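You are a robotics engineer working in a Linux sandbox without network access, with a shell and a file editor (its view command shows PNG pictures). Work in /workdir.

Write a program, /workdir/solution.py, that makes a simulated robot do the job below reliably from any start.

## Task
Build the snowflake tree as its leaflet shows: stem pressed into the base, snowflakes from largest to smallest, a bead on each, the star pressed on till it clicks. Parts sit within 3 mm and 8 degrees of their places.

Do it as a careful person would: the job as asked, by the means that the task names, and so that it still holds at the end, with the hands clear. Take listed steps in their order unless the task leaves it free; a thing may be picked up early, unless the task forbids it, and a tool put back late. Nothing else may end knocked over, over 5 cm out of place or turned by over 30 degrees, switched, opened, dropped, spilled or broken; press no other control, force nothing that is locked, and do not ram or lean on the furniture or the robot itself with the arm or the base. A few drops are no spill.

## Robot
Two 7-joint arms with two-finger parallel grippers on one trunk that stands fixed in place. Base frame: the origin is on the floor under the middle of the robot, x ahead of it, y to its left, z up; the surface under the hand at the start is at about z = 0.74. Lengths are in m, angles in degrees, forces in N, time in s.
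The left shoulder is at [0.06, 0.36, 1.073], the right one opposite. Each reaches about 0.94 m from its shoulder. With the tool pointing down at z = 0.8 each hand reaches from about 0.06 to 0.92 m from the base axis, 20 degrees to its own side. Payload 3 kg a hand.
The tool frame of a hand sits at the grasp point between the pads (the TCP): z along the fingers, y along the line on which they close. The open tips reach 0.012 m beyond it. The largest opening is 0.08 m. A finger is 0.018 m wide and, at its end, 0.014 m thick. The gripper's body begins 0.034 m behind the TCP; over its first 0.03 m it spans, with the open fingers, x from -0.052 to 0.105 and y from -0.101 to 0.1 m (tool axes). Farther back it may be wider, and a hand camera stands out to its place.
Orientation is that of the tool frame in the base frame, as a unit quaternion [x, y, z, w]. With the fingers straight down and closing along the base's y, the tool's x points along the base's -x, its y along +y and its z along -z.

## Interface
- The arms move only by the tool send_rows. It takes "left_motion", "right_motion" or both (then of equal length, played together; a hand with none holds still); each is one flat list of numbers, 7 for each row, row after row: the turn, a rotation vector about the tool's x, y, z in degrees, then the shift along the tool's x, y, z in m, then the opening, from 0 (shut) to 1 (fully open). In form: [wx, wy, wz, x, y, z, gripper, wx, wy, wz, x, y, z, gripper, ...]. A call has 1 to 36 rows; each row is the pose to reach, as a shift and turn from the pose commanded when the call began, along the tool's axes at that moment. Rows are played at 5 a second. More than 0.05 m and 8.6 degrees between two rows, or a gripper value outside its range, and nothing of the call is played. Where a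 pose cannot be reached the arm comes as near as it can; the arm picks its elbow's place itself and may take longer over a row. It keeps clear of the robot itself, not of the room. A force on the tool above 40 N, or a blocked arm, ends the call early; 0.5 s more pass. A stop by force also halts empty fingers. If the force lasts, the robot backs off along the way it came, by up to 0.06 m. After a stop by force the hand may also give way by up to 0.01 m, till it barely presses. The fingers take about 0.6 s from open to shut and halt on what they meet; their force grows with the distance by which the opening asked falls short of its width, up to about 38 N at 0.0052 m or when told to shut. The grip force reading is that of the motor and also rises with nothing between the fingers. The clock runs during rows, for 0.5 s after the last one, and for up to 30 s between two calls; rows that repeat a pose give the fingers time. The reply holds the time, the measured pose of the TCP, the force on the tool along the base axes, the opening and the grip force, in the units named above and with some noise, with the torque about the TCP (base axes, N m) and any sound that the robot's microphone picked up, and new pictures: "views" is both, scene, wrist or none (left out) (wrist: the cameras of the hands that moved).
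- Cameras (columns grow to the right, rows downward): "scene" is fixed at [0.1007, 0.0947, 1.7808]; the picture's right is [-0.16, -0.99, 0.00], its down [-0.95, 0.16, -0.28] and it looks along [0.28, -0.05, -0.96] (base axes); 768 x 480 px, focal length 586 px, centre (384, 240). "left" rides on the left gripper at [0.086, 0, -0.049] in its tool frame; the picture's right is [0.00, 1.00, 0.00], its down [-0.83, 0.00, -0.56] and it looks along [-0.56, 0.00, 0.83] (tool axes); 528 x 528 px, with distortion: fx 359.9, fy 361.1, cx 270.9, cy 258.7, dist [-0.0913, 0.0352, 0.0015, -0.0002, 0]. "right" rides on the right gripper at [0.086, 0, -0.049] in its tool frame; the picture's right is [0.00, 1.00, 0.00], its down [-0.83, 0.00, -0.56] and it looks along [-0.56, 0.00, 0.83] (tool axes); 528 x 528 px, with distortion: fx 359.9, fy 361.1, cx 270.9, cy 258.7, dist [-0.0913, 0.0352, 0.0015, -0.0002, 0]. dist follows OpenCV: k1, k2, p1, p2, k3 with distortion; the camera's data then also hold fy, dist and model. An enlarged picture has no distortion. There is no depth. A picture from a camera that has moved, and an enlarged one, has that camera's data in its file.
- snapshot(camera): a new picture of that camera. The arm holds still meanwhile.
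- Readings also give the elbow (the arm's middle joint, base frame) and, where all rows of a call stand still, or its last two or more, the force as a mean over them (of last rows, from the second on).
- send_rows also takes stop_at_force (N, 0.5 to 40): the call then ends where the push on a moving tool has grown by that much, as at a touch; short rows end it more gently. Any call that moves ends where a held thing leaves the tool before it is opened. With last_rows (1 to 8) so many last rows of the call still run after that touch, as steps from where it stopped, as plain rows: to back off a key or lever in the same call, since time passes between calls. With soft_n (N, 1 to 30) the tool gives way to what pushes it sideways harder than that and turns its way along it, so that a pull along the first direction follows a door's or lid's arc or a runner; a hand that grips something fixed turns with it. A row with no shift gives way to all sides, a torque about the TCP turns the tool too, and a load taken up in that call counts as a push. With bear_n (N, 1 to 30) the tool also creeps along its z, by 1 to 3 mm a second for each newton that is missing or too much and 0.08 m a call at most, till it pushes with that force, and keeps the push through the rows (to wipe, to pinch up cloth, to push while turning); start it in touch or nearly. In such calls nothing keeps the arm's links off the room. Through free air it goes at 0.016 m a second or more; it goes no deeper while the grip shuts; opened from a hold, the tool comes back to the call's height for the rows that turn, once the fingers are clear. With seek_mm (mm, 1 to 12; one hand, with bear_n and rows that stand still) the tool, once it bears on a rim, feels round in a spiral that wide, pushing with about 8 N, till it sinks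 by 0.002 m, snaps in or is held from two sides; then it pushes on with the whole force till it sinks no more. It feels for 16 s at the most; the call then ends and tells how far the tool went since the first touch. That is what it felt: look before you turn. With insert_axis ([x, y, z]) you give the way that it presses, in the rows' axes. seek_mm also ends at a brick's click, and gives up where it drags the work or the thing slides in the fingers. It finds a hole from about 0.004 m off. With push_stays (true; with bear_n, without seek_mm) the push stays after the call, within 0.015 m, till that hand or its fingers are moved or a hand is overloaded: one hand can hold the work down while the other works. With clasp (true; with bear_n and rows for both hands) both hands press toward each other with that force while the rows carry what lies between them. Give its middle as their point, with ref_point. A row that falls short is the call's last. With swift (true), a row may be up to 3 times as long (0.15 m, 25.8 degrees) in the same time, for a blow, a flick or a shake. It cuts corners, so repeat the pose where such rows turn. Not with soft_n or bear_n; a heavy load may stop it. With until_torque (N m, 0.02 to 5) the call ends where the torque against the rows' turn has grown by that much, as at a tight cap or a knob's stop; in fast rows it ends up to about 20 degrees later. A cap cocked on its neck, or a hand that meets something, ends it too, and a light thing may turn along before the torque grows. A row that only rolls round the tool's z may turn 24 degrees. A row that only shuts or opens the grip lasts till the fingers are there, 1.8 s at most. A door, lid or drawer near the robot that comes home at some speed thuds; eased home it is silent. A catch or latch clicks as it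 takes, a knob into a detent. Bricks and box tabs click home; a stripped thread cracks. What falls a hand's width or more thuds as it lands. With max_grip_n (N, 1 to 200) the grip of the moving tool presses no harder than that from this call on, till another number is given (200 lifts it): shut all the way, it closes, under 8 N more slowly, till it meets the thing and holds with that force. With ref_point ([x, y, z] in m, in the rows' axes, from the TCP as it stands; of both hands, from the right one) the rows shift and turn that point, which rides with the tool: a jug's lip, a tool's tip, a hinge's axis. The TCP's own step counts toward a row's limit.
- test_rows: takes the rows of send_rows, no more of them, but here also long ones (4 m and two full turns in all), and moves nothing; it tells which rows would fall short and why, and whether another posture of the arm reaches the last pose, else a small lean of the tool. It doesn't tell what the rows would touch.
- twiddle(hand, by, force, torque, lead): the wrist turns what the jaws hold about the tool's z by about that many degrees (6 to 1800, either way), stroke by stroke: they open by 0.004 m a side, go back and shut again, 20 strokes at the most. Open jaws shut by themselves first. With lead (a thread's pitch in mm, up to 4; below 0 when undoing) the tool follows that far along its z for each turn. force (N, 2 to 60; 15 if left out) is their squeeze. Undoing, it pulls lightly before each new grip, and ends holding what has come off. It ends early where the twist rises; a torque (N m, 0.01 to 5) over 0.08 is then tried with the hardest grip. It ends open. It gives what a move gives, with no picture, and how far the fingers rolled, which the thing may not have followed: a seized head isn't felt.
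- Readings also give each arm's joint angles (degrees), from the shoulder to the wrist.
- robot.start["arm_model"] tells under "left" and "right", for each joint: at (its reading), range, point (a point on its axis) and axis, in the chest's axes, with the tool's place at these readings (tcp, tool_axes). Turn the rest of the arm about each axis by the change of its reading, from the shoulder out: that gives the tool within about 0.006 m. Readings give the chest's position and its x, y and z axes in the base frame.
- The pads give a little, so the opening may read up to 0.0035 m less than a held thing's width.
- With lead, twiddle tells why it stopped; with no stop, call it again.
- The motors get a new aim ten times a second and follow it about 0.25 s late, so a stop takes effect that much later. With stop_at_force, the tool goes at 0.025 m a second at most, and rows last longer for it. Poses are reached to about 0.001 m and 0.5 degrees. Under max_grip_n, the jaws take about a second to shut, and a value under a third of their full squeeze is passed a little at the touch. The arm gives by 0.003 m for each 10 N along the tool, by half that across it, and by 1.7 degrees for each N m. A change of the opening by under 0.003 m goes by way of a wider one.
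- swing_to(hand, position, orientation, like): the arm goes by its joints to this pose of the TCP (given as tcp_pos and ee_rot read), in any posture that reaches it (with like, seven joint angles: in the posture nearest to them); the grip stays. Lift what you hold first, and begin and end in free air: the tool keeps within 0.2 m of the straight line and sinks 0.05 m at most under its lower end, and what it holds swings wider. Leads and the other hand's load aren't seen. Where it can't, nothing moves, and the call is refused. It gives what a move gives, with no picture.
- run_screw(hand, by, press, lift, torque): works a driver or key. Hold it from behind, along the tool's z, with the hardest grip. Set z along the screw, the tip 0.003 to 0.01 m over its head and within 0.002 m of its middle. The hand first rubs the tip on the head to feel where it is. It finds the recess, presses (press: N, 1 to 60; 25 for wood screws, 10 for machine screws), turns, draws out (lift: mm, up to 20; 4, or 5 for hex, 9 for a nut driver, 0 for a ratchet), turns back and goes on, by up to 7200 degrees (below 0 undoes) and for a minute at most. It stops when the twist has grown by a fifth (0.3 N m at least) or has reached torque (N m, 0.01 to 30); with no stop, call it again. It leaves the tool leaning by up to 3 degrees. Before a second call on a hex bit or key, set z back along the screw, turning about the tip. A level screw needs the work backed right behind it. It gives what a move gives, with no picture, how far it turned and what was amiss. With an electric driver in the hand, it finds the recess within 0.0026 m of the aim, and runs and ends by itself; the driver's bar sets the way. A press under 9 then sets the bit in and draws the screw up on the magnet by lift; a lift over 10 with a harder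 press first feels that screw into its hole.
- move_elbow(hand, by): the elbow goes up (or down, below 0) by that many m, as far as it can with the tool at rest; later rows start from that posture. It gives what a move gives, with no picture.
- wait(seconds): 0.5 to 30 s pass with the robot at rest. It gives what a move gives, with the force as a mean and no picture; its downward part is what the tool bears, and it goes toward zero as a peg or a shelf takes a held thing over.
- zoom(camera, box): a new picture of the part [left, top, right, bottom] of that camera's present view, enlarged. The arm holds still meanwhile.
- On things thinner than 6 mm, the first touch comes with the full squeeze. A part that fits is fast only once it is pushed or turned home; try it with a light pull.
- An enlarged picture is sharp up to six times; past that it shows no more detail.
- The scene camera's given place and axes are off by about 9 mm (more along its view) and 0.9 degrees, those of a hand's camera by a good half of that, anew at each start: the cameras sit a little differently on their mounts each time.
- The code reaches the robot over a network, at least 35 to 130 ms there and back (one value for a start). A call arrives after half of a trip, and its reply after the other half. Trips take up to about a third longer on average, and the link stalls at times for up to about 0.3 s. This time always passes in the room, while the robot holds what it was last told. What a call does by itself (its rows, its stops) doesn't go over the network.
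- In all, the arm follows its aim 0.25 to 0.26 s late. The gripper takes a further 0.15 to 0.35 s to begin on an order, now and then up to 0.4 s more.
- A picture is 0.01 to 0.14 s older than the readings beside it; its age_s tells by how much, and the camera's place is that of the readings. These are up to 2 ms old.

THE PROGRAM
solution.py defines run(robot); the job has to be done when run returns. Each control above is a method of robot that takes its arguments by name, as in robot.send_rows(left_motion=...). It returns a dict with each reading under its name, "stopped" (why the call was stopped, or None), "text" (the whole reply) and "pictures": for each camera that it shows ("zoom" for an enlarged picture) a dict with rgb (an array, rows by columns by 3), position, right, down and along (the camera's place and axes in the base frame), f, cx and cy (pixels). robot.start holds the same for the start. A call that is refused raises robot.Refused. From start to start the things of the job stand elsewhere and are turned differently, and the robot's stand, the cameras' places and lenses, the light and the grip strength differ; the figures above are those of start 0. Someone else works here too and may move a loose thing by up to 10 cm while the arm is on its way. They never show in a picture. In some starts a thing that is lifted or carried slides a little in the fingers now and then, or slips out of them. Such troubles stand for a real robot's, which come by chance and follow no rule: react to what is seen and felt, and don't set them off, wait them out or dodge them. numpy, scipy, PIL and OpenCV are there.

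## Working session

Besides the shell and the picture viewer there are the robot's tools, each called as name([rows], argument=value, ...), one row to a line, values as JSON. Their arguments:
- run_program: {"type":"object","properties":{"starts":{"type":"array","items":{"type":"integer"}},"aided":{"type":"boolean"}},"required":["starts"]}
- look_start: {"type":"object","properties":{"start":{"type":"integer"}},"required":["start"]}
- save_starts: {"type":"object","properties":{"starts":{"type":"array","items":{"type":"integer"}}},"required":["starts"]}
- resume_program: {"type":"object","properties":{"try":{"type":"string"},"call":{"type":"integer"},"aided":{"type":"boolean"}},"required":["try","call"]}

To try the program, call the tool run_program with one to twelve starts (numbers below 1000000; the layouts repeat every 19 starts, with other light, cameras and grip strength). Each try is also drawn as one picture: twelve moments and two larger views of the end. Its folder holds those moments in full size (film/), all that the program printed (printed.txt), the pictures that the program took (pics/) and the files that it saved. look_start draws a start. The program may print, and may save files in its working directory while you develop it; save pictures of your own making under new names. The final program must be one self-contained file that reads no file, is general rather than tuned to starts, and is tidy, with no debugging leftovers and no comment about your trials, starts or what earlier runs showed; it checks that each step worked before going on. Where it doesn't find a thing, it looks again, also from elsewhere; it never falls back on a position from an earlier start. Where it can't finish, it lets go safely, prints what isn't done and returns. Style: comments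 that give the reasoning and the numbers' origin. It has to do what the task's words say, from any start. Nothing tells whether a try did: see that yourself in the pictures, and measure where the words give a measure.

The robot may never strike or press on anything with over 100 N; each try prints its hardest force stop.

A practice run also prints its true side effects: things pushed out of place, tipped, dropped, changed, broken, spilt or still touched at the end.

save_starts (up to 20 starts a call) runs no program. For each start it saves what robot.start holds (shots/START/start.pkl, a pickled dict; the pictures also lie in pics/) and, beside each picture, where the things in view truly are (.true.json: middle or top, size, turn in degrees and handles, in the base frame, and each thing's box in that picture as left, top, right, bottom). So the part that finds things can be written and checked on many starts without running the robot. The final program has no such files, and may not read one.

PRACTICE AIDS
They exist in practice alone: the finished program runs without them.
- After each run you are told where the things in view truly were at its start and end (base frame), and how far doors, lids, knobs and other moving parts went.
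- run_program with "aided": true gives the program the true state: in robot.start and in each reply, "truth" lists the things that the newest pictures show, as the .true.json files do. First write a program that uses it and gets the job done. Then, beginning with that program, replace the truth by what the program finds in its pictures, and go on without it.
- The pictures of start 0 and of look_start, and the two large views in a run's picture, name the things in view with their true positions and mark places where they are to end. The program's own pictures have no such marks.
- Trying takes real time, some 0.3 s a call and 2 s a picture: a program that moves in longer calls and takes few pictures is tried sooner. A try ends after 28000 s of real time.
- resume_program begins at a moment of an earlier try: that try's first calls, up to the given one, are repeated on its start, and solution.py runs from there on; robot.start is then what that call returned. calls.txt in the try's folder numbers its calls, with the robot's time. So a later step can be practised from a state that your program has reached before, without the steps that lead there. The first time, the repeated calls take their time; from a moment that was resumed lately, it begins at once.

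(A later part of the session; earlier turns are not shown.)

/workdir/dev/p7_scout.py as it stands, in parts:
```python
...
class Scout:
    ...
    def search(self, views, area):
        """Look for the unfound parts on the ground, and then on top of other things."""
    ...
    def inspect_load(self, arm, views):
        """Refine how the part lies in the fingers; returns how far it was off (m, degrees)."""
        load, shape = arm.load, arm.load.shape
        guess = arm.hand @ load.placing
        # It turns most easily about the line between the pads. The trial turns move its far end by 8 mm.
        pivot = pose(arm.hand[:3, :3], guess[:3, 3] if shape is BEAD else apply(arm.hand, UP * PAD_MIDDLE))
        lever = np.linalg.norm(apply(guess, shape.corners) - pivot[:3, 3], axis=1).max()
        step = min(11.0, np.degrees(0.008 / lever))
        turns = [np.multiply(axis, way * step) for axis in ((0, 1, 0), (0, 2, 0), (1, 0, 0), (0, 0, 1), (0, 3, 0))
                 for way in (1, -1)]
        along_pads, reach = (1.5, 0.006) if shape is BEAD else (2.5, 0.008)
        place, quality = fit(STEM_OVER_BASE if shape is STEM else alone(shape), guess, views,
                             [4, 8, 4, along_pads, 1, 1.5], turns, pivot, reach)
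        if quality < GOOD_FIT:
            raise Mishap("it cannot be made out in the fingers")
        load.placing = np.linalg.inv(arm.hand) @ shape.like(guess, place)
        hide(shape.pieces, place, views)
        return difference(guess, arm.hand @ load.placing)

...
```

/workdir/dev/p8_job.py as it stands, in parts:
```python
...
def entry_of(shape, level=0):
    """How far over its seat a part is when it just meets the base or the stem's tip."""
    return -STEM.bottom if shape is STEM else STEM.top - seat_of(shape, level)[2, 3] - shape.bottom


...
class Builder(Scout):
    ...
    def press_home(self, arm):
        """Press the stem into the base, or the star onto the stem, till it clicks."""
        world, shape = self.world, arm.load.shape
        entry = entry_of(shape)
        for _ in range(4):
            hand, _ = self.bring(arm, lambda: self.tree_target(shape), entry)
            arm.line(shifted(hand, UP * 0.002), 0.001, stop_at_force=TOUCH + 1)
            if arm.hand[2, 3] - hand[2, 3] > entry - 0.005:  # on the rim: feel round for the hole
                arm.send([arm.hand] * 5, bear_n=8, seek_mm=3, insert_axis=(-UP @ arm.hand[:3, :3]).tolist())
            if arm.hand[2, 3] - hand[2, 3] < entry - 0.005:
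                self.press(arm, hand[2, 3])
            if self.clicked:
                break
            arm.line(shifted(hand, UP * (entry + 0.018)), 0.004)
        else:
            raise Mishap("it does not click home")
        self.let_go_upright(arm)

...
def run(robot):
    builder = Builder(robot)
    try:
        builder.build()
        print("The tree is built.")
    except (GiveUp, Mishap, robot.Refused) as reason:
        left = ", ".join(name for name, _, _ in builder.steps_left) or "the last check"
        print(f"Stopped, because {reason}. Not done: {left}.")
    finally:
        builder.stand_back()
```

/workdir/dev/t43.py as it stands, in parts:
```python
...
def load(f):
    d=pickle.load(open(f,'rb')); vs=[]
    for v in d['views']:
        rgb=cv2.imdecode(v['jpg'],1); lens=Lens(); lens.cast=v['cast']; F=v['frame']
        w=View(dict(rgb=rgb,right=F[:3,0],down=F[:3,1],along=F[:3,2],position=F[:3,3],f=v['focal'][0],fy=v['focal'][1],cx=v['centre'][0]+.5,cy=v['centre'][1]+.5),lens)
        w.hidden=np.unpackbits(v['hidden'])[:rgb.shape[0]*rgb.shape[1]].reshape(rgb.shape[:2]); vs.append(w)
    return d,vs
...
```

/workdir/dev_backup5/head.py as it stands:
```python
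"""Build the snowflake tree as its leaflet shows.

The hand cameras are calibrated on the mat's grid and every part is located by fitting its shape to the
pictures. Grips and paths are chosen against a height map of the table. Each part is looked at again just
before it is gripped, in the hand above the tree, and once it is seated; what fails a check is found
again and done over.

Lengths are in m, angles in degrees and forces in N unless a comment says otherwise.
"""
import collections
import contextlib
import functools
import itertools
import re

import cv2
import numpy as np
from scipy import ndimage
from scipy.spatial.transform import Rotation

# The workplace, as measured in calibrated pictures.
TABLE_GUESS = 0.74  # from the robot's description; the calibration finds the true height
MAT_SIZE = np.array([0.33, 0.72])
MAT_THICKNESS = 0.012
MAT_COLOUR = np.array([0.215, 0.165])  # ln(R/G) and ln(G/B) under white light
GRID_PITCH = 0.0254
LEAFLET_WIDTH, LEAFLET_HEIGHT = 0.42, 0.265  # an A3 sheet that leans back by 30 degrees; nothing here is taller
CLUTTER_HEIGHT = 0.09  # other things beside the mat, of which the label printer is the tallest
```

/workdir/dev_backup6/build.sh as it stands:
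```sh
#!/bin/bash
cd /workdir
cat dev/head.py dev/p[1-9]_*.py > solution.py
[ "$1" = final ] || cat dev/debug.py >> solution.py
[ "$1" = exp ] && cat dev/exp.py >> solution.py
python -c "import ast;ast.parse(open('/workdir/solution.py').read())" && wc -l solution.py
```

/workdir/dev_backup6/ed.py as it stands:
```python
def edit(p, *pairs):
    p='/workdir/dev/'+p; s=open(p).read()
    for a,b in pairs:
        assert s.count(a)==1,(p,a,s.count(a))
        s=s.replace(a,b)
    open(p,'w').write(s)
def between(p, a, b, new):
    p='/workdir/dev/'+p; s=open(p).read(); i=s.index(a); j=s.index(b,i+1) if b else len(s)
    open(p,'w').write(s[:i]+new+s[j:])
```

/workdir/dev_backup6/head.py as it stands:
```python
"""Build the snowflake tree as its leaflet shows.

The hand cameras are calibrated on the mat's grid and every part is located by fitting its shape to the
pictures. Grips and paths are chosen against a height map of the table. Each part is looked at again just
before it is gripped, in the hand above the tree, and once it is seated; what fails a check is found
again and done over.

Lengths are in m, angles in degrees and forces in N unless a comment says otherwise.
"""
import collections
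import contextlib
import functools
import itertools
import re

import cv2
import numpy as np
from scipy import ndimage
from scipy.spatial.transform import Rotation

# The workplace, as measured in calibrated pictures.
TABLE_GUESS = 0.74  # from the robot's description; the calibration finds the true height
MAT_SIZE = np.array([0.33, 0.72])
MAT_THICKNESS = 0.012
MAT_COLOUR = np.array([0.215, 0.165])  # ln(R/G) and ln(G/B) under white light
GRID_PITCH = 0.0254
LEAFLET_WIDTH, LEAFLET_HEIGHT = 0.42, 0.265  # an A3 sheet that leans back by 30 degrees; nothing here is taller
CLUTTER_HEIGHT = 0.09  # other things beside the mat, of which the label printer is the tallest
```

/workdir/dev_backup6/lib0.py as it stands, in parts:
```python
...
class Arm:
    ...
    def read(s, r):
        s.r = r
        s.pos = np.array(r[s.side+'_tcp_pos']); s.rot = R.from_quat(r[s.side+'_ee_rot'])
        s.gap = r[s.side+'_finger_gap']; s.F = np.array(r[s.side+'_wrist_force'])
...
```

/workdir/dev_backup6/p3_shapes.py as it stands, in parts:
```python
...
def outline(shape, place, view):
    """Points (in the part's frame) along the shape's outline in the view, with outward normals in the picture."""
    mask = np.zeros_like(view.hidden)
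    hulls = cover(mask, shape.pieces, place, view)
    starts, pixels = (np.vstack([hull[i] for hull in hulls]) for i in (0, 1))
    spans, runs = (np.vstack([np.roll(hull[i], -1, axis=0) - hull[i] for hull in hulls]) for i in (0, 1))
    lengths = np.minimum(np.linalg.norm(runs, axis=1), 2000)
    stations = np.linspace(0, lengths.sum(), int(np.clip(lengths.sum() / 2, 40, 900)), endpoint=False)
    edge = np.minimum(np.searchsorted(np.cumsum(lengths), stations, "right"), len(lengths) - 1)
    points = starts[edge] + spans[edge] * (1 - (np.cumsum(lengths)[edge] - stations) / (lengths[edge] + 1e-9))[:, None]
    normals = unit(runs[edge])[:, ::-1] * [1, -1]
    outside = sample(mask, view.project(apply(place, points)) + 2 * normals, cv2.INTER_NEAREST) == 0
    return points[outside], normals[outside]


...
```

```bash
cd /workdir; for s in 106 120 123; do echo "== $s"; grep -v "stops so far\|hardest press\|move_elbow" runs/026_start$s/log.txt | grep -B9 -A9 -m2 "MISHAP in pick\|MISHAP in thread\|MISHAP in set_aside" | cut -c1-210; done; grep FINISHED runs/026*/log.txt
```

```text
== 106
[276 485s]   check_seat True cpu 0.3
[276 485s]   fit060 inspect_tree stem q 0.75 d [ 1.  -0.5  0.2] 1.1 deg tilt 1.0 
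[276 485s]   tree True [ 0.6404 -0.0304] sway [-0.1  2.2]
[278 494s]   travel left [0.431 0.422 1.109] head 115 tilt 40 J [ 11 -40 -33 151  22  60 -92] model roll 64 bend 72
[279 494s]   choose bead right [ 0.742 -0.1    0.768] head -45 tilt 17 cost 8.3 fall 0.056 cpu 2.8
[279 494s] pick ['bead 3']
[283 503s]   travel right [ 0.742 -0.1    0.808] head -45 tilt 17 J [  18   57   -1   69   18   64 -127] model roll -81 bend 63
[285 504s]   fit061 inspect bead q 0.00 d [0. 0. 0.] 0.0 deg tilt 0.0 
[285 504s]   fit062 inspect bead q 0.00 d [0. 0. 0.] 0.0 deg tilt 0.0 
[285 504s] MISHAP in pick it is not where it was seen
[287 508s] look_round ['bead 3']
[290 517s]   travel right [ 0.713 -0.066  0.963] head 130 tilt 10 J [ 47  43 -35  78  34  72  56] model roll 113 bend 67
[294 522s]   travel right [ 0.7   -0.118  0.963] head -160 tilt 10 J [22 36 -1 80  1 74  0] model roll 46 bend 74
[297 526s]   travel right [ 0.743 -0.13   0.966] head -90 tilt 15 J [ 18  41   6  73 -18  73 -61] model roll -18 bend 72
[300 530s]   travel right [ 0.705 -0.08   0.966] head -30 tilt 34 J [ 22  27   6 102 -50  42 -88] model roll -47 bend 41
[301 530s]   fit063 miss_knocked flake q 0.72 d [ 0.3 -1.  -0.1] 0.5 deg tilt 0.5 
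[301 530s]   found bead [ 0.7388 -0.0087  0.7588] tilt 0 
[301 530s] sweep ['bead 3']
[303 544s]   travel right [ 0.435 -0.425  1.108] head -118 tilt 39 J [  -8  -34  -16  150   33   63 -100] model roll -61 bend 69
== 120
[66 90s]   found flake [0.7499 0.1168 0.7655] tilt 0 
[66 90s]   found flake [ 0.7549 -0.1736  0.7655] tilt 0 
[66 90s]   found flake [0.6396 0.1216 0.7655] tilt 0 
[66 90s] sweep ['stem']
[66 90s] set_aside ['stem']
[67 90s]   choose bead left [ 0.649 -0.137  0.769] head -105 tilt 17 cost 32.5 fall 0.005 cpu 3.5
[67 90s] pick ['stem']
[69 126s]     send_rows left {} [0.6386, -0.0359, 0.9703] [-1.1, -0.4, 0.4] 0.08 None left hand out of reach, approached as far as the arm can: row 1 (row 1: the arm is stretched; short by 0.007 m and 6.0 degre
[69 126s]   travel left [ 0.649 -0.137  0.809] head -105 tilt 17 J [ 34  65   7  28  -9 112  -6] model roll -38 bend 111
[69 126s] MISHAP in pick the left hand did not get to where it was sent (it fell behind)
[69 126s] MISHAP in set_aside the left hand did not get to where it was sent (it fell behind)
[71 128s]     send_rows left {} [0.6371, -0.0346, 0.9824] [-0.2, -0.4, 0.0] 0.08 None left hand out of reach, approached as far as the arm can: row 2 (row 2: the arm is stretched; short by 0.014 m and 0.0 degre
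[71 128s] look_round ['stem']
[73 134s]   travel left [0.435 0.425 1.11 ] head 119 tilt 41 J [ 12 -42 -34 153  22  56 -88] model roll 61 bend 69
[77 142s]   travel right [ 0.618 -0.107  0.963] head 130 tilt 10 J [-27  31  55 108 -18  57  85] model roll 111 bend 56
[82 149s]   travel right [ 0.604 -0.159  0.963] head -160 tilt 10 J [  4  18  18 110  -6  63   4] model roll 45 bend 63
[85 152s]   travel right [ 0.648 -0.17   0.966] head -90 tilt 15 J [  2  23  22 104 -25  63 -54] model roll -16 bend 60
[89 157s]   travel right [ 0.61  -0.12   0.964] head -30 tilt 34 J [  5  13  24 124 -58  40 -78] model roll -39 bend 36
[90 157s]   fit003 miss_knocked stem q 0.60 d [-0.3 -0.5 -0.7] 0.3 deg tilt 0.1 
[90 157s]   fit004 miss_knocked flake q 0.75 d [-0.2 -0.4  0.1] 0.8 deg tilt 0.8 
== 123
[248 442s]   choose flake 2 right [ 0.772 -0.341  0.772] head -157 tilt 0 cost 5.8 fall 0.047 cpu 0.1
[248 442s] pick ['flake 2']
[252 451s]   travel right [ 0.772 -0.341  0.812] head -157 tilt 0 J [-11  49  16  86 -16  48 -13] model roll 23 bend 46
[254 452s]   fit045 inspect flake q 1.00 d [-0.1  0.4  0.1] 0.2 deg tilt 0.2 
[257 458s]   fit046 is_still_there flake q 1.00 d [-0.   0.2  0.1] 0.2 deg tilt 0.2 
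[259 463s] thread ['flake 2']
[260 465s]     send_rows right {} [0.7457, -0.2174, 0.8928] [0.1, 0.0, 3.6] 0.0 stopped in row 9 (right hand): the held thing left the tool; the commanded pose is now the measured one stopped in row 9 (right ha
[261 467s]   travel right [ 0.716 -0.064  0.969] head -150 tilt 0 J [ -3  39  18  90 -15  52  -6] model roll 31 bend 51
[261 467s] MISHAP in bring it slipped out of the fingers
[261 467s] MISHAP in thread it slipped out of the fingers
[263 470s] look_round ['flake 2']
[265 474s]   travel right [ 0.715 -0.182  0.963] head 130 tilt 10 J [ 5 32 10 89  4 64 62] model roll 104 bend 64
[268 478s]   travel right [ 0.701 -0.233  0.963] head -160 tilt 10 J [ -2  31  16  91 -10  70  -3] model roll 37 bend 69
[271 482s]   travel right [ 0.745 -0.245  0.966] head -90 tilt 15 J [ -5  36  23  84 -30  69 -62] model roll -25 bend 66
[275 487s]   travel right [ 0.707 -0.195  0.963] head -30 tilt 34 J [ -5  22  24 112 -61  37 -88] model roll -52 bend 31
[276 487s]   fit047 miss_knocked flake q 0.92 d [0.3 0.4 0.3] 0.6 deg tilt 0.5 
[276 487s]   found flake [ 0.7587 -0.3076  0.7606] tilt 8 
[276 487s] sweep ['flake 2']
[277 487s]   choose flake 2 right [ 0.762 -0.272  0.768] head -95 tilt 8 cost 7.7 fall 0.041 cpu 0.1
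--
[279 494s]   travel right [ 0.762 -0.272  0.808] head -95 tilt 8 J [ -8  51  21  84 -30  54 -59] model roll -25 bend 50
[281 495s]   fit048 inspect flake q 0.96 d [-0.1 -0.1 -0.1] 0.6 deg tilt 8.0 
[286 504s]   fit049 is_still_there flake q 0.99 d [-0.   0.1 -0.1] 0.3 deg tilt 8.1 
[287 506s]     send_rows right {'stop_at_force': 3} [0.7624, -0.272, 0.7655] [-0.9, 0.1, 0.5] 0.0662 stopped in row 8 (right hand): the force on the tool changed by as much as was asked; the commanded pose now 
[288 508s]     send_rows right {'stop_at_force': 3} [0.7615, -0.2724, 0.7656] [-0.6, 0.5, 0.2] 0.0662 stopped in row 4 (right hand): the force on the tool changed by as much as was asked; the commanded pose now
[291 513s] thread ['flake 2']
[293 517s]     send_rows right {} [0.7221, -0.1611, 0.926] [-0.1, -0.1, -0.2] 0.0 stopped in row 11 (right hand): the held thing left the tool; the commanded pose is now the measured one stopped in row 11 (righ
[294 518s]   travel right [ 0.687 -0.048  0.973] head -90 tilt 0 J [  2  36  19  90 -17  58 -61] model roll -23 bend 56
[294 518s] MISHAP in bring it slipped out of the fingers
[294 518s] MISHAP in thread it slipped out of the fingers
[296 521s] look_round ['flake 2']
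[299 528s]   travel right [ 0.692 -0.124  0.984] head 130 tilt 10 J [16 29  2 91  9 65 64] model roll 109 bend 65
[303 533s]   travel right [ 0.678 -0.175  0.963] head -160 tilt 10 J [ 9 29  9 93 -5 68  0] model roll 42 bend 68
[306 537s]   travel right [ 0.722 -0.187  0.966] head -90 tilt 15 J [  6  34  15  86 -24  68 -60] model roll -21 bend 66
[310 542s]   travel right [ 0.684 -0.137  0.963] head -30 tilt 34 J [  9  21  16 112 -57  40 -84] model roll -46 bend 36
[311 542s]   fit050 check_seat flake q 0.00 d [0. 0. 0.] 0.0 deg tilt 1.1 
[311 542s]   check_seat False cpu 1.1
[311 542s]   fit051 miss_knocked flake q 0.09 d [ 0.4 -0.1  0.2] 1.5 deg tilt 0.8 
[311 542s]   found flake [ 0.7372 -0.2304  0.768 ] tilt 18 
runs/026_start106/log.txt:[591 970s]   FINISHED turns [ 0.3 -0.   0.2 -0.2 -0.  -0.3  0.2  0.2] sway [-0.3 -0.8]
runs/026_start112/log.txt:[619 992s]   FINISHED turns [ 1.5  2.2  1.7  0.4 -0.2 -0.1  0.2 -1.9] sway [ 1.  -0.2]
runs/026_start115/log.txt:[517 826s]   FINISHED turns [ 1.6  0.1  0.4  0.2  0.3 -0.6  0.5 -1.3] sway [0.2 1.3]
runs/026_start117/log.txt:[516 864s]   FINISHED turns [ 1.2  0.7  0.2  0.2  0.3  3.1  0.  -1.4] sway [-0.3 -1.5]
runs/026_start120/log.txt:[582 978s]   FINISHED turns [ 0.1  0.   0.3 -0.4  0.1  0.3 -0.3 -0.2] sway [ 0.9 -0.6]
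runs/026_start123/log.txt:[685 1137s]   FINISHED turns [-0.2  0.5  0.4 -0.1  0.5  0.   0.7 -0.3] sway [ 0.3 -0.4]
```

View /workdir/runs/026_start123/film.png

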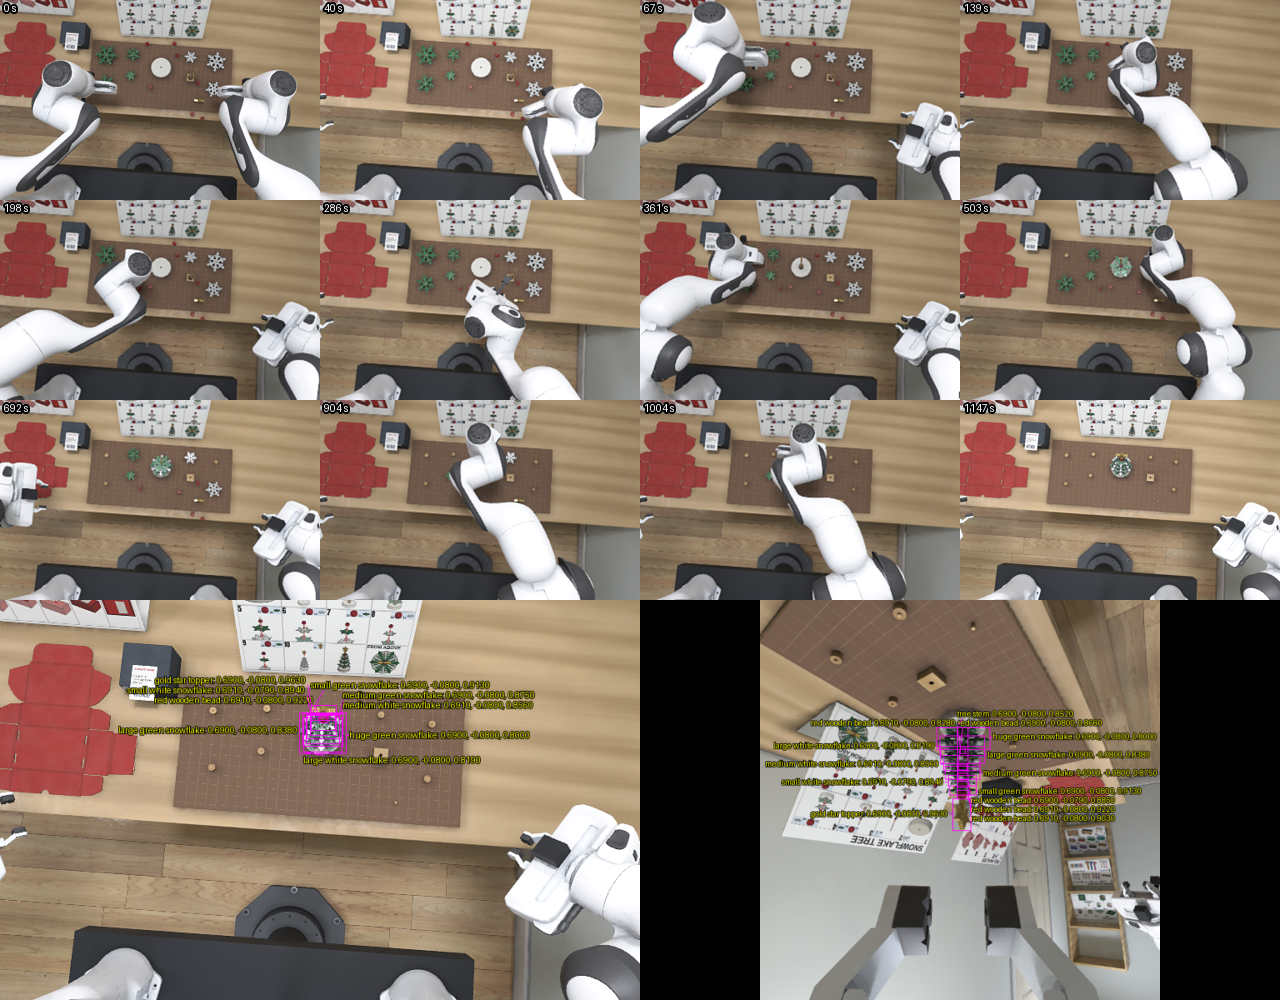

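```bash
cd /workdir; sed -n 1,84p dev/p1_pictures.py; cat dev/p2_calib.py; cat > /tmp/unused.py <<'E'
import ast,re,collections,sys
s=open('/tmp/final.py').read(); t=ast.parse(s)
names=collections.Counter(n.id for n in ast.walk(t) if isinstance(n,ast.Name) and isinstance(n.ctx,ast.Load))
attrs=collections.Counter(n.attr for n in ast.walk(t) if isinstance(n,ast.Attribute) and isinstance(n.ctx,ast.Load))
for n in ast.walk(t):
    if isinstance(n,(ast.FunctionDef,ast.ClassDef)) and not names[n.name] and not attrs[n.name] and not n.name.startswith('__'): print('unused def',n.name)
    if isinstance(n,ast.Name) and isinstance(n.ctx,ast.Store) and not names[n.id] and n.id!='_': print('unused name',n.id,n.lineno)
    if isinstance(n,ast.Attribute) and isinstance(n.ctx,ast.Store) and not attrs[n.attr]: print('unused attr',n.attr,n.lineno)
    if isinstance(n,ast.FunctionDef):
        loads={m.id for m in ast.walk(n) if isinstance(m,ast.Name) and isinstance(m.ctx,ast.Load)}
        stores={m.id for m in ast.walk(n) if isinstance(m,ast.Name) and isinstance(m.ctx,ast.Store)}|{a.arg for a in n.args.args}
        u=stores-loads-{'_','self'}
        if u: print('unused local',n.name,u)
for a in ast.walk(t):
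    if isinstance(a,(ast.Import,ast.ImportFrom)):
        for x in a.names:
            if not names[(x.asname or x.name)]: print('unused import',x.name)
print([ (i+1,l.strip()[:80]) for i,l in enumerate(s.split('\n')) if re.search(r'\b(trial|start \d|run \d|debug|truth|TODO|earlier run)\b',l,re.I) and ('#' in l or '"""' in l)])
print('blank runs',[i for i in range(len(s.split('\n'))-2) if not ''.join(s.split('\n')[i:i+3]).strip()])
E
cat dev/head.py dev/p[1-9]_*.py > /tmp/final.py; python /tmp/unused.py
```

```text
# ------------------------------------------------------------------ poses and pictures
# A pose is a 4x4 matrix in the base frame.

UP = np.array([0.0, 0.0, 1.0])


def pose(turn=np.eye(3), place=(0, 0, 0)):
    result = np.eye(4)
    result[:3, :3], result[:3, 3] = turn, place
    return result


def turn_about(axis, degrees):
    return turn_by(np.eye(3)["xyz".index(axis)] * np.radians(degrees))


def turn_by(vector):
    return cv2.Rodrigues(np.asarray(vector, float))[0]


def cross(a, b):
    """As numpy's, which is many times slower on single vectors."""
    return np.array([a[1] * b[2] - a[2] * b[1], a[2] * b[0] - a[0] * b[2], a[0] * b[1] - a[1] * b[0]])


def turn_between(start, end):
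    """The least turn that takes the unit vector `start` to `end`."""
    normal = cross(start, end)
    size = np.linalg.norm(normal)
    return turn_by(normal / max(size, 1e-9) * np.arctan2(size, start @ end))


def apply(transform, points):
    return np.asarray(points, float) @ transform[:3, :3].T + transform[:3, 3]


def shifted(transform, by):
    return pose(transform[:3, :3], transform[:3, 3] + by)


def unit(vector):
    return vector / np.maximum(np.linalg.norm(vector, axis=-1, keepdims=True), 1e-12)


def angle_between(first, second):
    return np.degrees(np.arccos(np.clip(first @ second, -1, 1)))


def bearing(vector):
    return np.degrees(np.arctan2(vector[1], vector[0]))


def towards(degrees):
    return turn_about("z", degrees)[:, 0]


def wrapped(degrees, period=360):
    return (degrees + period / 2) % period - period / 2


def apart(first, second):
    """Distance of two points as seen from above."""
    return float(np.hypot(first[0] - second[0], first[1] - second[1]))


def difference(first, second):
    """Distance and angle between two poses."""
    cosine = (np.trace(first[:3, :3].T @ second[:3, :3]) - 1) / 2
    return np.linalg.norm(first[:3, 3] - second[:3, 3]), np.degrees(np.arccos(np.clip(cosine, -1, 1)))


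def hand_turn(heading, lean=0.0):
    """Fingers down and the camera toward `heading`; `lean` swings the fingers toward the camera's side."""
    return turn_about("z", heading) @ turn_about("y", -lean) @ turn_about("x", 180)


def sample(image, pixels, how=cv2.INTER_LINEAR):
    """The image's values at an array of (column, row) places."""
    flat = np.asarray(pixels, np.float32).reshape(-1, 2)
    grid = np.resize(flat, (len(flat) // 1024 + 1, 1024, 2))  # remap takes no side longer than 32767
    values = cv2.remap(image, grid, None, how, borderMode=cv2.BORDER_REPLICATE)
    return values.reshape(-1, *image.shape[2:])[:len(flat)].reshape(np.shape(pixels)[:-1] + image.shape[2:])


# ------------------------------------------------------------------ camera calibration
# A hand camera sits about 5 mm and half a degree off its given place, more along its view, and the holes
# allow under 3 mm. The mat's inch grid serves as the calibration target.

def improve(misses, values, weights, expected, doubt):
    """One Gauss-Newton step on the weighted misses, with a normal prior (expected, doubt) on the values."""
    now = misses(values)
    slopes = np.column_stack([(misses(values + nudge) - now) / 1e-5 for nudge in np.eye(len(values)) * 1e-5])
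    stiffness = slopes.T @ (slopes * weights[:, None]) + np.diag(doubt ** -2.0)
    return values - np.linalg.solve(stiffness, slopes.T @ (weights * now) + (values - expected) / doubt ** 2)


def grid_marks(view, most=900):
    """Pixels on the mat's thin bright grid lines, and the direction of the line at each."""
    def slope(rows, columns):
        return ndimage.gaussian_filter(view.light, 1.1, order=(rows, columns))

    xx, xy, yy = slope(0, 2), slope(1, 1), slope(2, 0)
    spread = np.hypot((xx - yy) / 2, xy)
    sharp, blunt = (xx + yy) / 2 - spread, (xx + yy) / 2 + spread
    line = np.arctan2(xy, (xx - yy) / 2) / 2
    across = np.stack([-np.sin(line), np.cos(line)], axis=-1)
    offset = -(slope(0, 1) * across[..., 0] + slope(1, 0) * across[..., 1]) / np.minimum(sharp, -1e-6)
    on_mat = cv2.erode(largest_patch(view.score("mat") > 0.5).astype(np.uint8), disc(5)) > 0
    rows, columns = np.nonzero(on_mat & (abs(offset) < 0.6) & (sharp < -0.004) & (abs(blunt) < -0.4 * sharp))
    # Of the stronger half, which is clear of the grain, take marks evenly from the whole picture.
    strong = np.nonzero(sharp[rows, columns] <= np.median(sharp[rows, columns]))[0] if len(rows) else rows
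    chosen = strong[::len(strong) // most + 1]
    rows, columns = rows[chosen], columns[chosen]
    across = across[rows, columns]
    pixels = np.column_stack([columns, rows]) + across * offset[rows, columns, None]
    return pixels, across[:, ::-1] * [1, -1]


def calibrate(views, lens):
    """Set the seat of the views' camera. Returns the mat's height and turn, and the share of marks that fit.

    The values are the seat's turn and shift, and the mat's height, turn and grid phase. Views are added
    one by one, so that each starts within half a square of where the earlier ones put the lines.
    """
    batch = []

    def places(values):
        """For each view and family of lines, how far across the grid its marks lie."""
        lens.seat = pose(turn_by(values[:3]), values[3:6])
        return [((view.at_height(pixels, values[6]) - middle) @ turn_by(UP * values[7]))[:, axis] - values[8 + axis]
                for view, pixels, axis in batch]

    def wave(place):
        return np.exp(2j * np.pi * place / GRID_PITCH).mean()

    def phase(place):
        return np.angle(wave(place)) / (2 * np.pi) * GRID_PITCH

    expected = np.array([0, 0, 0, 0, 0, 0, TABLE_GUESS + MAT_THICKNESS, 0, 0, 0])
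    doubt = np.array([0.006, 0.006, 0.006, 0.004, 0.004, 0.012, 0.005, 10, 10, 10])
    values = expected.copy()
    lens.seat = np.eye(4)
    for view in views:
        pixels, along = grid_marks(view)
        points = view.at_height(pixels, values[6])
        steps = view.at_height(pixels + along, values[6]) - points
        directions = np.arctan2(steps[:, 1], steps[:, 0])
        turn = values[7] if batch else np.angle(np.exp(4j * directions).sum()) / 4
        families = [pixels[abs(np.cos(directions - turn)) < 0.23], pixels[abs(np.sin(directions - turn)) < 0.23]]
        if min(map(len, families)) < 50:
            continue
        batch += [(view, families[0], 0), (view, families[1], 1)]
        if len(batch) == 2:
            # The seat's error along the view scales the grid by up to a tenth: search it, with the mat's turn.
            middle = points.mean(axis=0)
            trials = [expected + [0, 0, 0, 0, 0, back, 0, turn + more, 0, 0]
                      for back in np.arange(-0.04, 0.041, 0.004) for more in np.arange(-0.03, 0.031, 0.01)]
            values = max(trials, key=lambda trial: sum(abs(wave(place)) for place in places(trial)))
            values[8:] = [phase(place) for place in places(values)]
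        for reach in (0.004, 0.003, 0.002, 0.001, 0.0007, 0.0007):
            now = places(values)
            strays = np.concatenate([wrapped(place - phase(place), GRID_PITCH) for place in now])
            lines = np.concatenate([np.round((place - phase(place)) / GRID_PITCH) * GRID_PITCH for place in now])
            weights = 0.002 ** -2 / (1 + (strays / reach) ** 2) ** 2
            values = improve(lambda trial: np.concatenate(places(trial)) - lines, values, weights, expected, doubt)
    if len(batch) < 8:
        return expected[6], 0.0, 0.0
    share = min(np.mean(abs(wrapped(place, GRID_PITCH)) < 0.0008) for place in places(values))
    return values[6], np.degrees(values[7]), share


unused local outline {'pixels'}
unused def run
unused local press_home {'world'}
[(1523, '# It turns most easily about the line between the pads. The trial turns move its')]
blank runs []
```

```bash
cd /workdir; python - <<'E'
exec(open('dev/ed.py').read())
edit('p3_shapes.py',("    starts, pixels = (np.vstack([hull[i] for hull in hulls]) for i in (0, 1))\n","    starts = np.vstack([corners for corners, _ in hulls])\n"))
edit('p7_scout.py',("The trial turns move its far end by 8 mm.","Each step of the search moves its far end by 8 mm."))
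edit('p8_job.py',("        world, shape = self.world, arm.load.shape\n        entry = entry_of(shape)\n","        shape = arm.load.shape\n        entry = entry_of(shape)\n"),
 ("    except (GiveUp, Mishap, robot.Refused) as reason:\n","    except Exception as reason:  # whatever stops the job, it is reported and the hands are left safe\n"))
E
awk 'length>120' dev/p*.py; cat dev/head.py dev/p[1-9]_*.py > /tmp/final.py; python /tmp/unused.py; dev/build.sh final; tail -14 solution.py; grep -n "open(\|pickle\|imwrite\|truth" solution.py; md5sum solution.py; cp solution.py final_v1.py
cat > /tmp/judge.py <<'E'
import re,sys
# reads a run_program 'truly, at the end' line from stdin and measures it
for line in sys.stdin:
    T=re.findall(r'([a-z ]+?) middle \[([^\]]+)\], turned (-?[\d.]+)',line)
    if T: print(len(T))
E
ls runs/026_start123 | grep -v "^[fd][0-9]"
```

```text
unused def run
[]
blank runs []
2103 solution.py
                    self.free_hand(arm)
                self.park(arm)


def run(robot):
    builder = Builder(robot)
    try:
        builder.build()
        print("The tree is built.")
    except Exception as reason:  # whatever stops the job, it is reported and the hands are left safe
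        left = ", ".join(name for name, _, _ in builder.steps_left) or "the last check"
        print(f"Stopped, because {reason}. Not done: {left}.")
    finally:
        builder.stand_back()
389fbf152b0290f15047e84a487d3c7f  solution.py
calls.txt
film
film.png
heights.png
log.txt
none311.pkl
pics
printed.txt
solution.py
```

run_program(starts=[209,211,213,214,216,217])

```text
start 209: the program ran to its end; ended at 842 s after 521 calls; force stops 0; side effects: none; picture: runs/027_start209/film.png
truly, at the start (base frame, m): huge green snowflake middle [0.535, 0.3, 0.766], turned -90.0 degrees; red wooden bead middle [0.337, 0.014, 0.759], turned -91.0 degrees; large white snowflake middle [0.54, -0.255, 0.766], turned -67.0 degrees; red wooden bead middle [0.293, -0.088, 0.759], turned 1.0 degrees; large green snowflake middle [0.39, 0.29, 0.766], turned -44.0 degrees; red wooden bead middle [0.409, -0.073, 0.759], turned 118.0 degrees; medium white snowflake middle [0.4, -0.25, 0.766], turned -21.0 degrees; red wooden bead middle [0.371, -0.124, 0.759], turned -174.0 degrees; medium green snowflake middle [0.55, 0.165, 0.766], turned 2.0 degrees; red wooden bead middle [0.358, 0.113, 0.759], turned -2.0 degrees; small white snowflake middle [0.555, -0.125, 0.766], turned 25.0 degrees; red wooden bead middle [0.295, 0.019, 0.759], turned 50.0 degrees; small green snowflake middle [0.44, 0.17, 0.766], turned 48.0 degrees; red wooden bead middle [0.299, 0.097, 0.759], turned 59.0 degrees; tree stem middle [0.45, -0.13, 0.845], turned -90.0 degrees; gold star topper middle [0.335, -0.175, 0.783], turned -90.0 degrees
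truly, at the end (base frame, m): huge green snowflake middle [0.491, 0.02, 0.8], turned -90.0 degrees; red wooden bead middle [0.49, 0.02, 0.828], turned -87.0 degrees; large white snowflake middle [0.49, 0.02, 0.819], turned -60.0 degrees; red wooden bead middle [0.49, 0.02, 0.922], turned 1.0 degrees; large green snowflake middle [0.49, 0.02, 0.838], turned -30.0 degrees; red wooden bead middle [0.49, 0.019, 0.809], turned 122.0 degrees; medium white snowflake middle [0.49, 0.02, 0.856], turned -1.0 degrees; red wooden bead middle [0.49, 0.02, 0.866], turned -173.0 degrees; medium green snowflake middle [0.491, 0.02, 0.875], turned -30.0 degrees; red wooden bead middle [0.49, 0.02, 0.847], turned -5.0 degrees; small white snowflake middle [0.491, 0.02, 0.894], turned 0.0 degrees; red wooden bead middle [0.49, 0.02, 0.885], turned 53.0 degrees; small green snowflake middle [0.491, 0.02, 0.913], turned 30.0 degrees; red wooden bead middle [0.49, 0.019, 0.903], turned 60.0 degrees; tree stem middle [0.49, 0.02, 0.852], turned -88.0 degrees; gold star topper middle [0.491, 0.02, 0.963], turned -90.0 degrees
The tree is built.

start 211: the program ran to its end; ended at 899 s after 536 calls; force stops 0; side effects: none; picture: runs/027_start211/film.png
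truly, at the start (base frame, m): huge green snowflake middle [0.685, 0.25, 0.766], turned -90.0 degrees; red wooden bead middle [0.778, 0.244, 0.747], turned 43.0 degrees; large white snowflake middle [0.69, -0.305, 0.766], turned -67.0 degrees; red wooden bead middle [0.45, 0.013, 0.759], turned 151.0 degrees; large green snowflake middle [0.54, 0.24, 0.766], turned -44.0 degrees; red wooden bead middle [0.442, -0.204, 0.759], turned 137.0 degrees; medium white snowflake middle [0.55, -0.3, 0.766], turned -21.0 degrees; red wooden bead middle [0.531, 0.008, 0.759], turned -172.0 degrees; medium green snowflake middle [0.7, 0.115, 0.766], turned 2.0 degrees; red wooden bead middle [0.53, 0.075, 0.759], turned -81.0 degrees; small white snowflake middle [0.705, -0.175, 0.766], turned 25.0 degrees; red wooden bead middle [0.412, 0.165, 0.747], turned -88.0 degrees; small green snowflake middle [0.59, 0.12, 0.766], turned 48.0 degrees; red wooden bead middle [0.734, -0.021, 0.759], turned -86.0 degrees; tree stem middle [0.6, -0.18, 0.845], turned -90.0 degrees; gold star topper middle [0.485, -0.225, 0.783], turned -90.0 degrees
truly, at the end (base frame, m): huge green snowflake middle [0.64, -0.03, 0.8], turned -91.0 degrees; red wooden bead middle [0.64, -0.03, 0.922], turned 41.0 degrees; large white snowflake middle [0.64, -0.03, 0.819], turned -59.0 degrees; red wooden bead middle [0.64, -0.031, 0.866], turned 146.0 degrees; large green snowflake middle [0.64, -0.031, 0.838], turned -30.0 degrees; red wooden bead middle [0.64, -0.03, 0.885], turned 133.0 degrees; medium white snowflake middle [0.639, -0.031, 0.856], turned -60.0 degrees; red wooden bead middle [0.64, -0.031, 0.809], turned -176.0 degrees; medium green snowflake middle [0.64, -0.03, 0.875], turned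 30.0 degrees; red wooden bead middle [0.64, -0.031, 0.847], turned -77.0 degrees; small white snowflake middle [0.64, -0.031, 0.894], turned 0.0 degrees; red wooden bead middle [0.639, -0.03, 0.903], turned -92.0 degrees; small green snowflake middle [0.64, -0.03, 0.913], turned 30.0 degrees; red wooden bead middle [0.64, -0.03, 0.828], turned -113.0 degrees; tree stem middle [0.64, -0.03, 0.852], turned -87.0 degrees; gold star topper middle [0.64, -0.03, 0.963], turned -90.0 degrees
bead: it is not where it was seen
The tree is built.

start 213: the program ran to its end; ended at 875 s after 522 calls; force stops 0; side effects: none; picture: runs/027_start213/film.png
truly, at the start (base frame, m): huge green snowflake middle [0.685, 0.3, 0.766], turned -90.0 degrees; red wooden bead middle [0.722, 0.043, 0.759], turned 55.0 degrees; large white snowflake middle [0.69, -0.255, 0.766], turned -67.0 degrees; red wooden bead middle [0.452, 0.142, 0.759], turned 161.0 degrees; large green snowflake middle [0.54, 0.29, 0.766], turned -44.0 degrees; red wooden bead middle [0.592, -0.079, 0.759], turned 82.0 degrees; medium white snowflake middle [0.55, -0.25, 0.766], turned -21.0 degrees; red wooden bead middle [0.514, -0.097, 0.759], turned 124.0 degrees; medium green snowflake middle [0.7, 0.165, 0.766], turned 2.0 degrees; red wooden bead middle [0.486, 0.102, 0.759], turned 135.0 degrees; small white snowflake middle [0.705, -0.125, 0.766], turned 25.0 degrees; red wooden bead middle [0.541, -0.051, 0.759], turned 28.0 degrees; small green snowflake middle [0.59, 0.17, 0.766], turned 48.0 degrees; red wooden bead middle [0.457, -0.083, 0.759], turned 140.0 degrees; tree stem middle [0.6, -0.13, 0.845], turned -90.0 degrees; gold star topper middle [0.485, -0.175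, 0.783], turned -90.0 degrees
truly, at the end (base frame, m): huge green snowflake middle [0.64, 0.02, 0.8], turned -92.0 degrees; red wooden bead middle [0.64, 0.02, 0.809], turned 51.0 degrees; large white snowflake middle [0.64, 0.02, 0.819], turned -61.0 degrees; red wooden bead middle [0.639, 0.02, 0.922], turned 161.0 degrees; large green snowflake middle [0.64, 0.02, 0.838], turned -31.0 degrees; red wooden bead middle [0.64, 0.02, 0.828], turned 82.0 degrees; medium white snowflake middle [0.64, 0.02, 0.856], turned -1.0 degrees; red wooden bead middle [0.639, 0.02, 0.866], turned 122.0 degrees; medium green snowflake middle [0.639, 0.019, 0.875], turned 29.0 degrees; red wooden bead middle [0.639, 0.02, 0.885], turned 132.0 degrees; small white snowflake middle [0.64, 0.02, 0.894], turned -1.0 degrees; red wooden bead middle [0.639, 0.02, 0.847], turned 28.0 degrees; small green snowflake middle [0.639, 0.02, 0.913], turned 29.0 degrees; red wooden bead middle [0.64, 0.02, 0.903], turned 138.0 degrees; tree stem middle [0.64, 0.02, 0.852], turned -87.0 degrees; gold star topper middle [0.639, 0.02, 0.963], turned -87.0 degrees
The tree is built.

start 214: the program ran to its end; ended at 887 s after 535 calls; force stops 0; side effects: none; picture: runs/027_start214/film.png
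truly, at the start (base frame, m): huge green snowflake middle [0.585, 0.3, 0.766], turned -90.0 degrees; red wooden bead middle [0.319, -0.021, 0.747], turned -150.0 degrees; large white snowflake middle [0.59, -0.255, 0.766], turned -67.0 degrees; red wooden bead middle [0.442, 0.077, 0.759], turned 174.0 degrees; large green snowflake middle [0.44, 0.29, 0.766], turned -44.0 degrees; red wooden bead middle [0.659, 0.033, 0.759], turned -97.0 degrees; medium white snowflake middle [0.45, -0.25, 0.766], turned -21.0 degrees; red wooden bead middle [0.62, -0.024, 0.759], turned -103.0 degrees; medium green snowflake middle [0.6, 0.165, 0.766], turned 2.0 degrees; red wooden bead middle [0.371, 0.163, 0.759], turned 77.0 degrees; small white snowflake middle [0.605, -0.125, 0.766], turned 25.0 degrees; red wooden bead middle [0.464, -0.07, 0.759], turned -68.0 degrees; small green snowflake middle [0.49, 0.17, 0.766], turned 48.0 degrees; red wooden bead middle [0.558, 0.102, 0.759], turned -177.0 degrees; tree stem middle [0.5, -0.13, 0.845], turned -90.0 degrees; gold star topper middle [0.385, -0.175, 0.783], turned -90.0 degrees
truly, at the end (base frame, m): huge green snowflake middle [0.54, 0.02, 0.8], turned -90.0 degrees; red wooden bead middle [0.541, 0.02, 0.922], turned -151.0 degrees; large white snowflake middle [0.54, 0.02, 0.819], turned -60.0 degrees; red wooden bead middle [0.54, 0.021, 0.847], turned 176.0 degrees; large green snowflake middle [0.54, 0.02, 0.838], turned -30.0 degrees; red wooden bead middle [0.541, 0.02, 0.866], turned -95.0 degrees; medium white snowflake middle [0.54, 0.02, 0.856], turned 0.0 degrees; red wooden bead middle [0.54, 0.021, 0.809], turned -89.0 degrees; medium green snowflake middle [0.54, 0.02, 0.875], turned -30.0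 degrees; red wooden bead middle [0.54, 0.02, 0.903], turned 75.0 degrees; small white snowflake middle [0.54, 0.02, 0.894], turned 0.0 degrees; red wooden bead middle [0.54, 0.02, 0.885], turned -68.0 degrees; small green snowflake middle [0.541, 0.02, 0.913], turned 29.0 degrees; red wooden bead middle [0.54, 0.02, 0.828], turned -166.0 degrees; tree stem middle [0.54, 0.02, 0.852], turned -85.0 degrees; gold star topper middle [0.54, 0.02, 0.963], turned -91.0 degrees
bead: it is not where it was seen
The tree is built.

start 216: the program ran to its end; ended at 840 s after 507 calls; force stops 0; side effects: none; picture: runs/027_start216/film.png
truly, at the start (base frame, m): huge green snowflake middle [0.735, 0.25, 0.766], turned -90.0 degrees; red wooden bead middle [0.507, -0.017, 0.759], turned 75.0 degrees; large white snowflake middle [0.74, -0.305, 0.766], turned -67.0 degrees; red wooden bead middle [0.609, 0.058, 0.759], turned 158.0 degrees; large green snowflake middle [0.59, 0.24, 0.766], turned -44.0 degrees; red wooden bead middle [0.474, -0.215, 0.75], turned -155.0 degrees; medium white snowflake middle [0.6, -0.3, 0.766], turned -21.0 degrees; red wooden bead middle [0.853, 0.144, 0.747], turned -43.0 degrees; medium green snowflake middle [0.75, 0.115, 0.766], turned 2.0 degrees; red wooden bead middle [0.458, -0.275, 0.747], turned -103.0 degrees; small white snowflake middle [0.755, -0.175, 0.766], turned 25.0 degrees; red wooden bead middle [0.563, -0.048, 0.759], turned -107.0 degrees; small green snowflake middle [0.64, 0.12, 0.766], turned 48.0 degrees; red wooden bead middle [0.631, -0.425, 0.747], turned 79.0 degrees; tree stem middle [0.65, -0.18, 0.845], turned -90.0 degrees; gold star topper middle [0.535, -0.225, 0.783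], turned -90.0 degrees
truly, at the end (base frame, m): huge green snowflake middle [0.691, -0.03, 0.8], turned -90.0 degrees; red wooden bead middle [0.69, -0.03, 0.847], turned 73.0 degrees; large white snowflake middle [0.69, -0.03, 0.819], turned -60.0 degrees; red wooden bead middle [0.691, -0.03, 0.809], turned 150.0 degrees; large green snowflake middle [0.69, -0.03, 0.838], turned -30.0 degrees; red wooden bead middle [0.69, -0.03, 0.885], turned 125.0 degrees; medium white snowflake middle [0.69, -0.029, 0.856], turned 0.0 degrees; red wooden bead middle [0.69, -0.03, 0.866], turned -42.0 degrees; medium green snowflake middle [0.69, -0.03, 0.875], turned -30.0 degrees; red wooden bead middle [0.69, -0.03, 0.903], turned -98.0 degrees; small white snowflake middle [0.69, -0.03, 0.894], turned -2.0 degrees; red wooden bead middle [0.691, -0.03, 0.828], turned -110.0 degrees; small green snowflake middle [0.69, -0.03, 0.913], turned 31.0 degrees; red wooden bead middle [0.69, -0.03, 0.922], turned 97.0 degrees; tree stem middle [0.691, -0.029, 0.852], turned -92.0 degrees; gold star topper middle [0.69, -0.03, 0.963], turned -90.0 degrees
truly, parts that move: red mailer right inner wall turns from 90 (shut) to 0 (open) degrees: 0 at the start, 0 to 0 on the way, 0 at the end; red mailer right front ear turns from 90 (shut) to 0 (open) degrees: -0 at the start, -0 to -0 on the way, -0 at the end
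bead: it is not where it was seen
The tree is built.

start 217: the program ran to its end; ended at 858 s after 526 calls; force stops 0; side effects: none; picture: runs/027_start217/film.png
truly, at the start (base frame, m): huge green snowflake middle [0.635, 0.2, 0.766], turned -90.0 degrees; red wooden bead middle [0.513, -0.113, 0.759], turned -8.0 degrees; large white snowflake middle [0.64, -0.355, 0.766], turned -67.0 degrees; red wooden bead middle [0.48, -0.151, 0.759], turned 24.0 degrees; large green snowflake middle [0.49, 0.19, 0.766], turned -44.0 degrees; red wooden bead middle [0.559, -0.188, 0.759], turned 32.0 degrees; medium white snowflake middle [0.5, -0.35, 0.766], turned -21.0 degrees; red wooden bead middle [0.503, -0.225, 0.759], turned 171.0 degrees; medium green snowflake middle [0.65, 0.065, 0.766], turned 2.0 degrees; red wooden bead middle [0.496, -0.016, 0.759], turned -179.0 degrees; small white snowflake middle [0.655, -0.225, 0.766], turned 25.0 degrees; red wooden bead middle [0.393, -0.374, 0.759], turned -112.0 degrees; small green snowflake middle [0.54, 0.07, 0.766], turned 48.0 degrees; red wooden bead middle [0.365, -0.202, 0.747], turned -49.0 degrees; tree stem middle [0.55, -0.23, 0.845], turned -90.0 degrees; gold star topper middle [0.435, -0.275, 0.783], turned -90.0 degrees
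truly, at the end (base frame, m): huge green snowflake middle [0.59, -0.079, 0.8], turned -90.0 degrees; red wooden bead middle [0.59, -0.079, 0.809], turned -6.0 degrees; large white snowflake middle [0.59, -0.079, 0.819], turned -60.0 degrees; red wooden bead middle [0.591, -0.079, 0.847], turned 26.0 degrees; large green snowflake middle [0.59, -0.08, 0.838], turned -30.0 degrees; red wooden bead middle [0.59, -0.08, 0.866], turned 27.0 degrees; medium white snowflake middle [0.59, -0.079, 0.856], turned -1.0 degrees; red wooden bead middle [0.59, -0.079, 0.885], turned 168.0 degrees; medium green snowflake middle [0.59, -0.08, 0.875], turned 30.0 degrees; red wooden bead middle [0.59, -0.079, 0.828], turned 178.0 degrees; small white snowflake middle [0.59, -0.08, 0.894], turned 0.0 degrees; red wooden bead middle [0.59, -0.079, 0.922], turned -108.0 degrees; small green snowflake middle [0.59, -0.08, 0.913], turned 31.0 degrees; red wooden bead middle [0.59, -0.079, 0.903], turned -49.0 degrees; tree stem middle [0.59, -0.079, 0.852], turned -87.0 degrees; gold star topper middle [0.59, -0.08, 0.963], turned -91.0 degrees
The tree is built.
```

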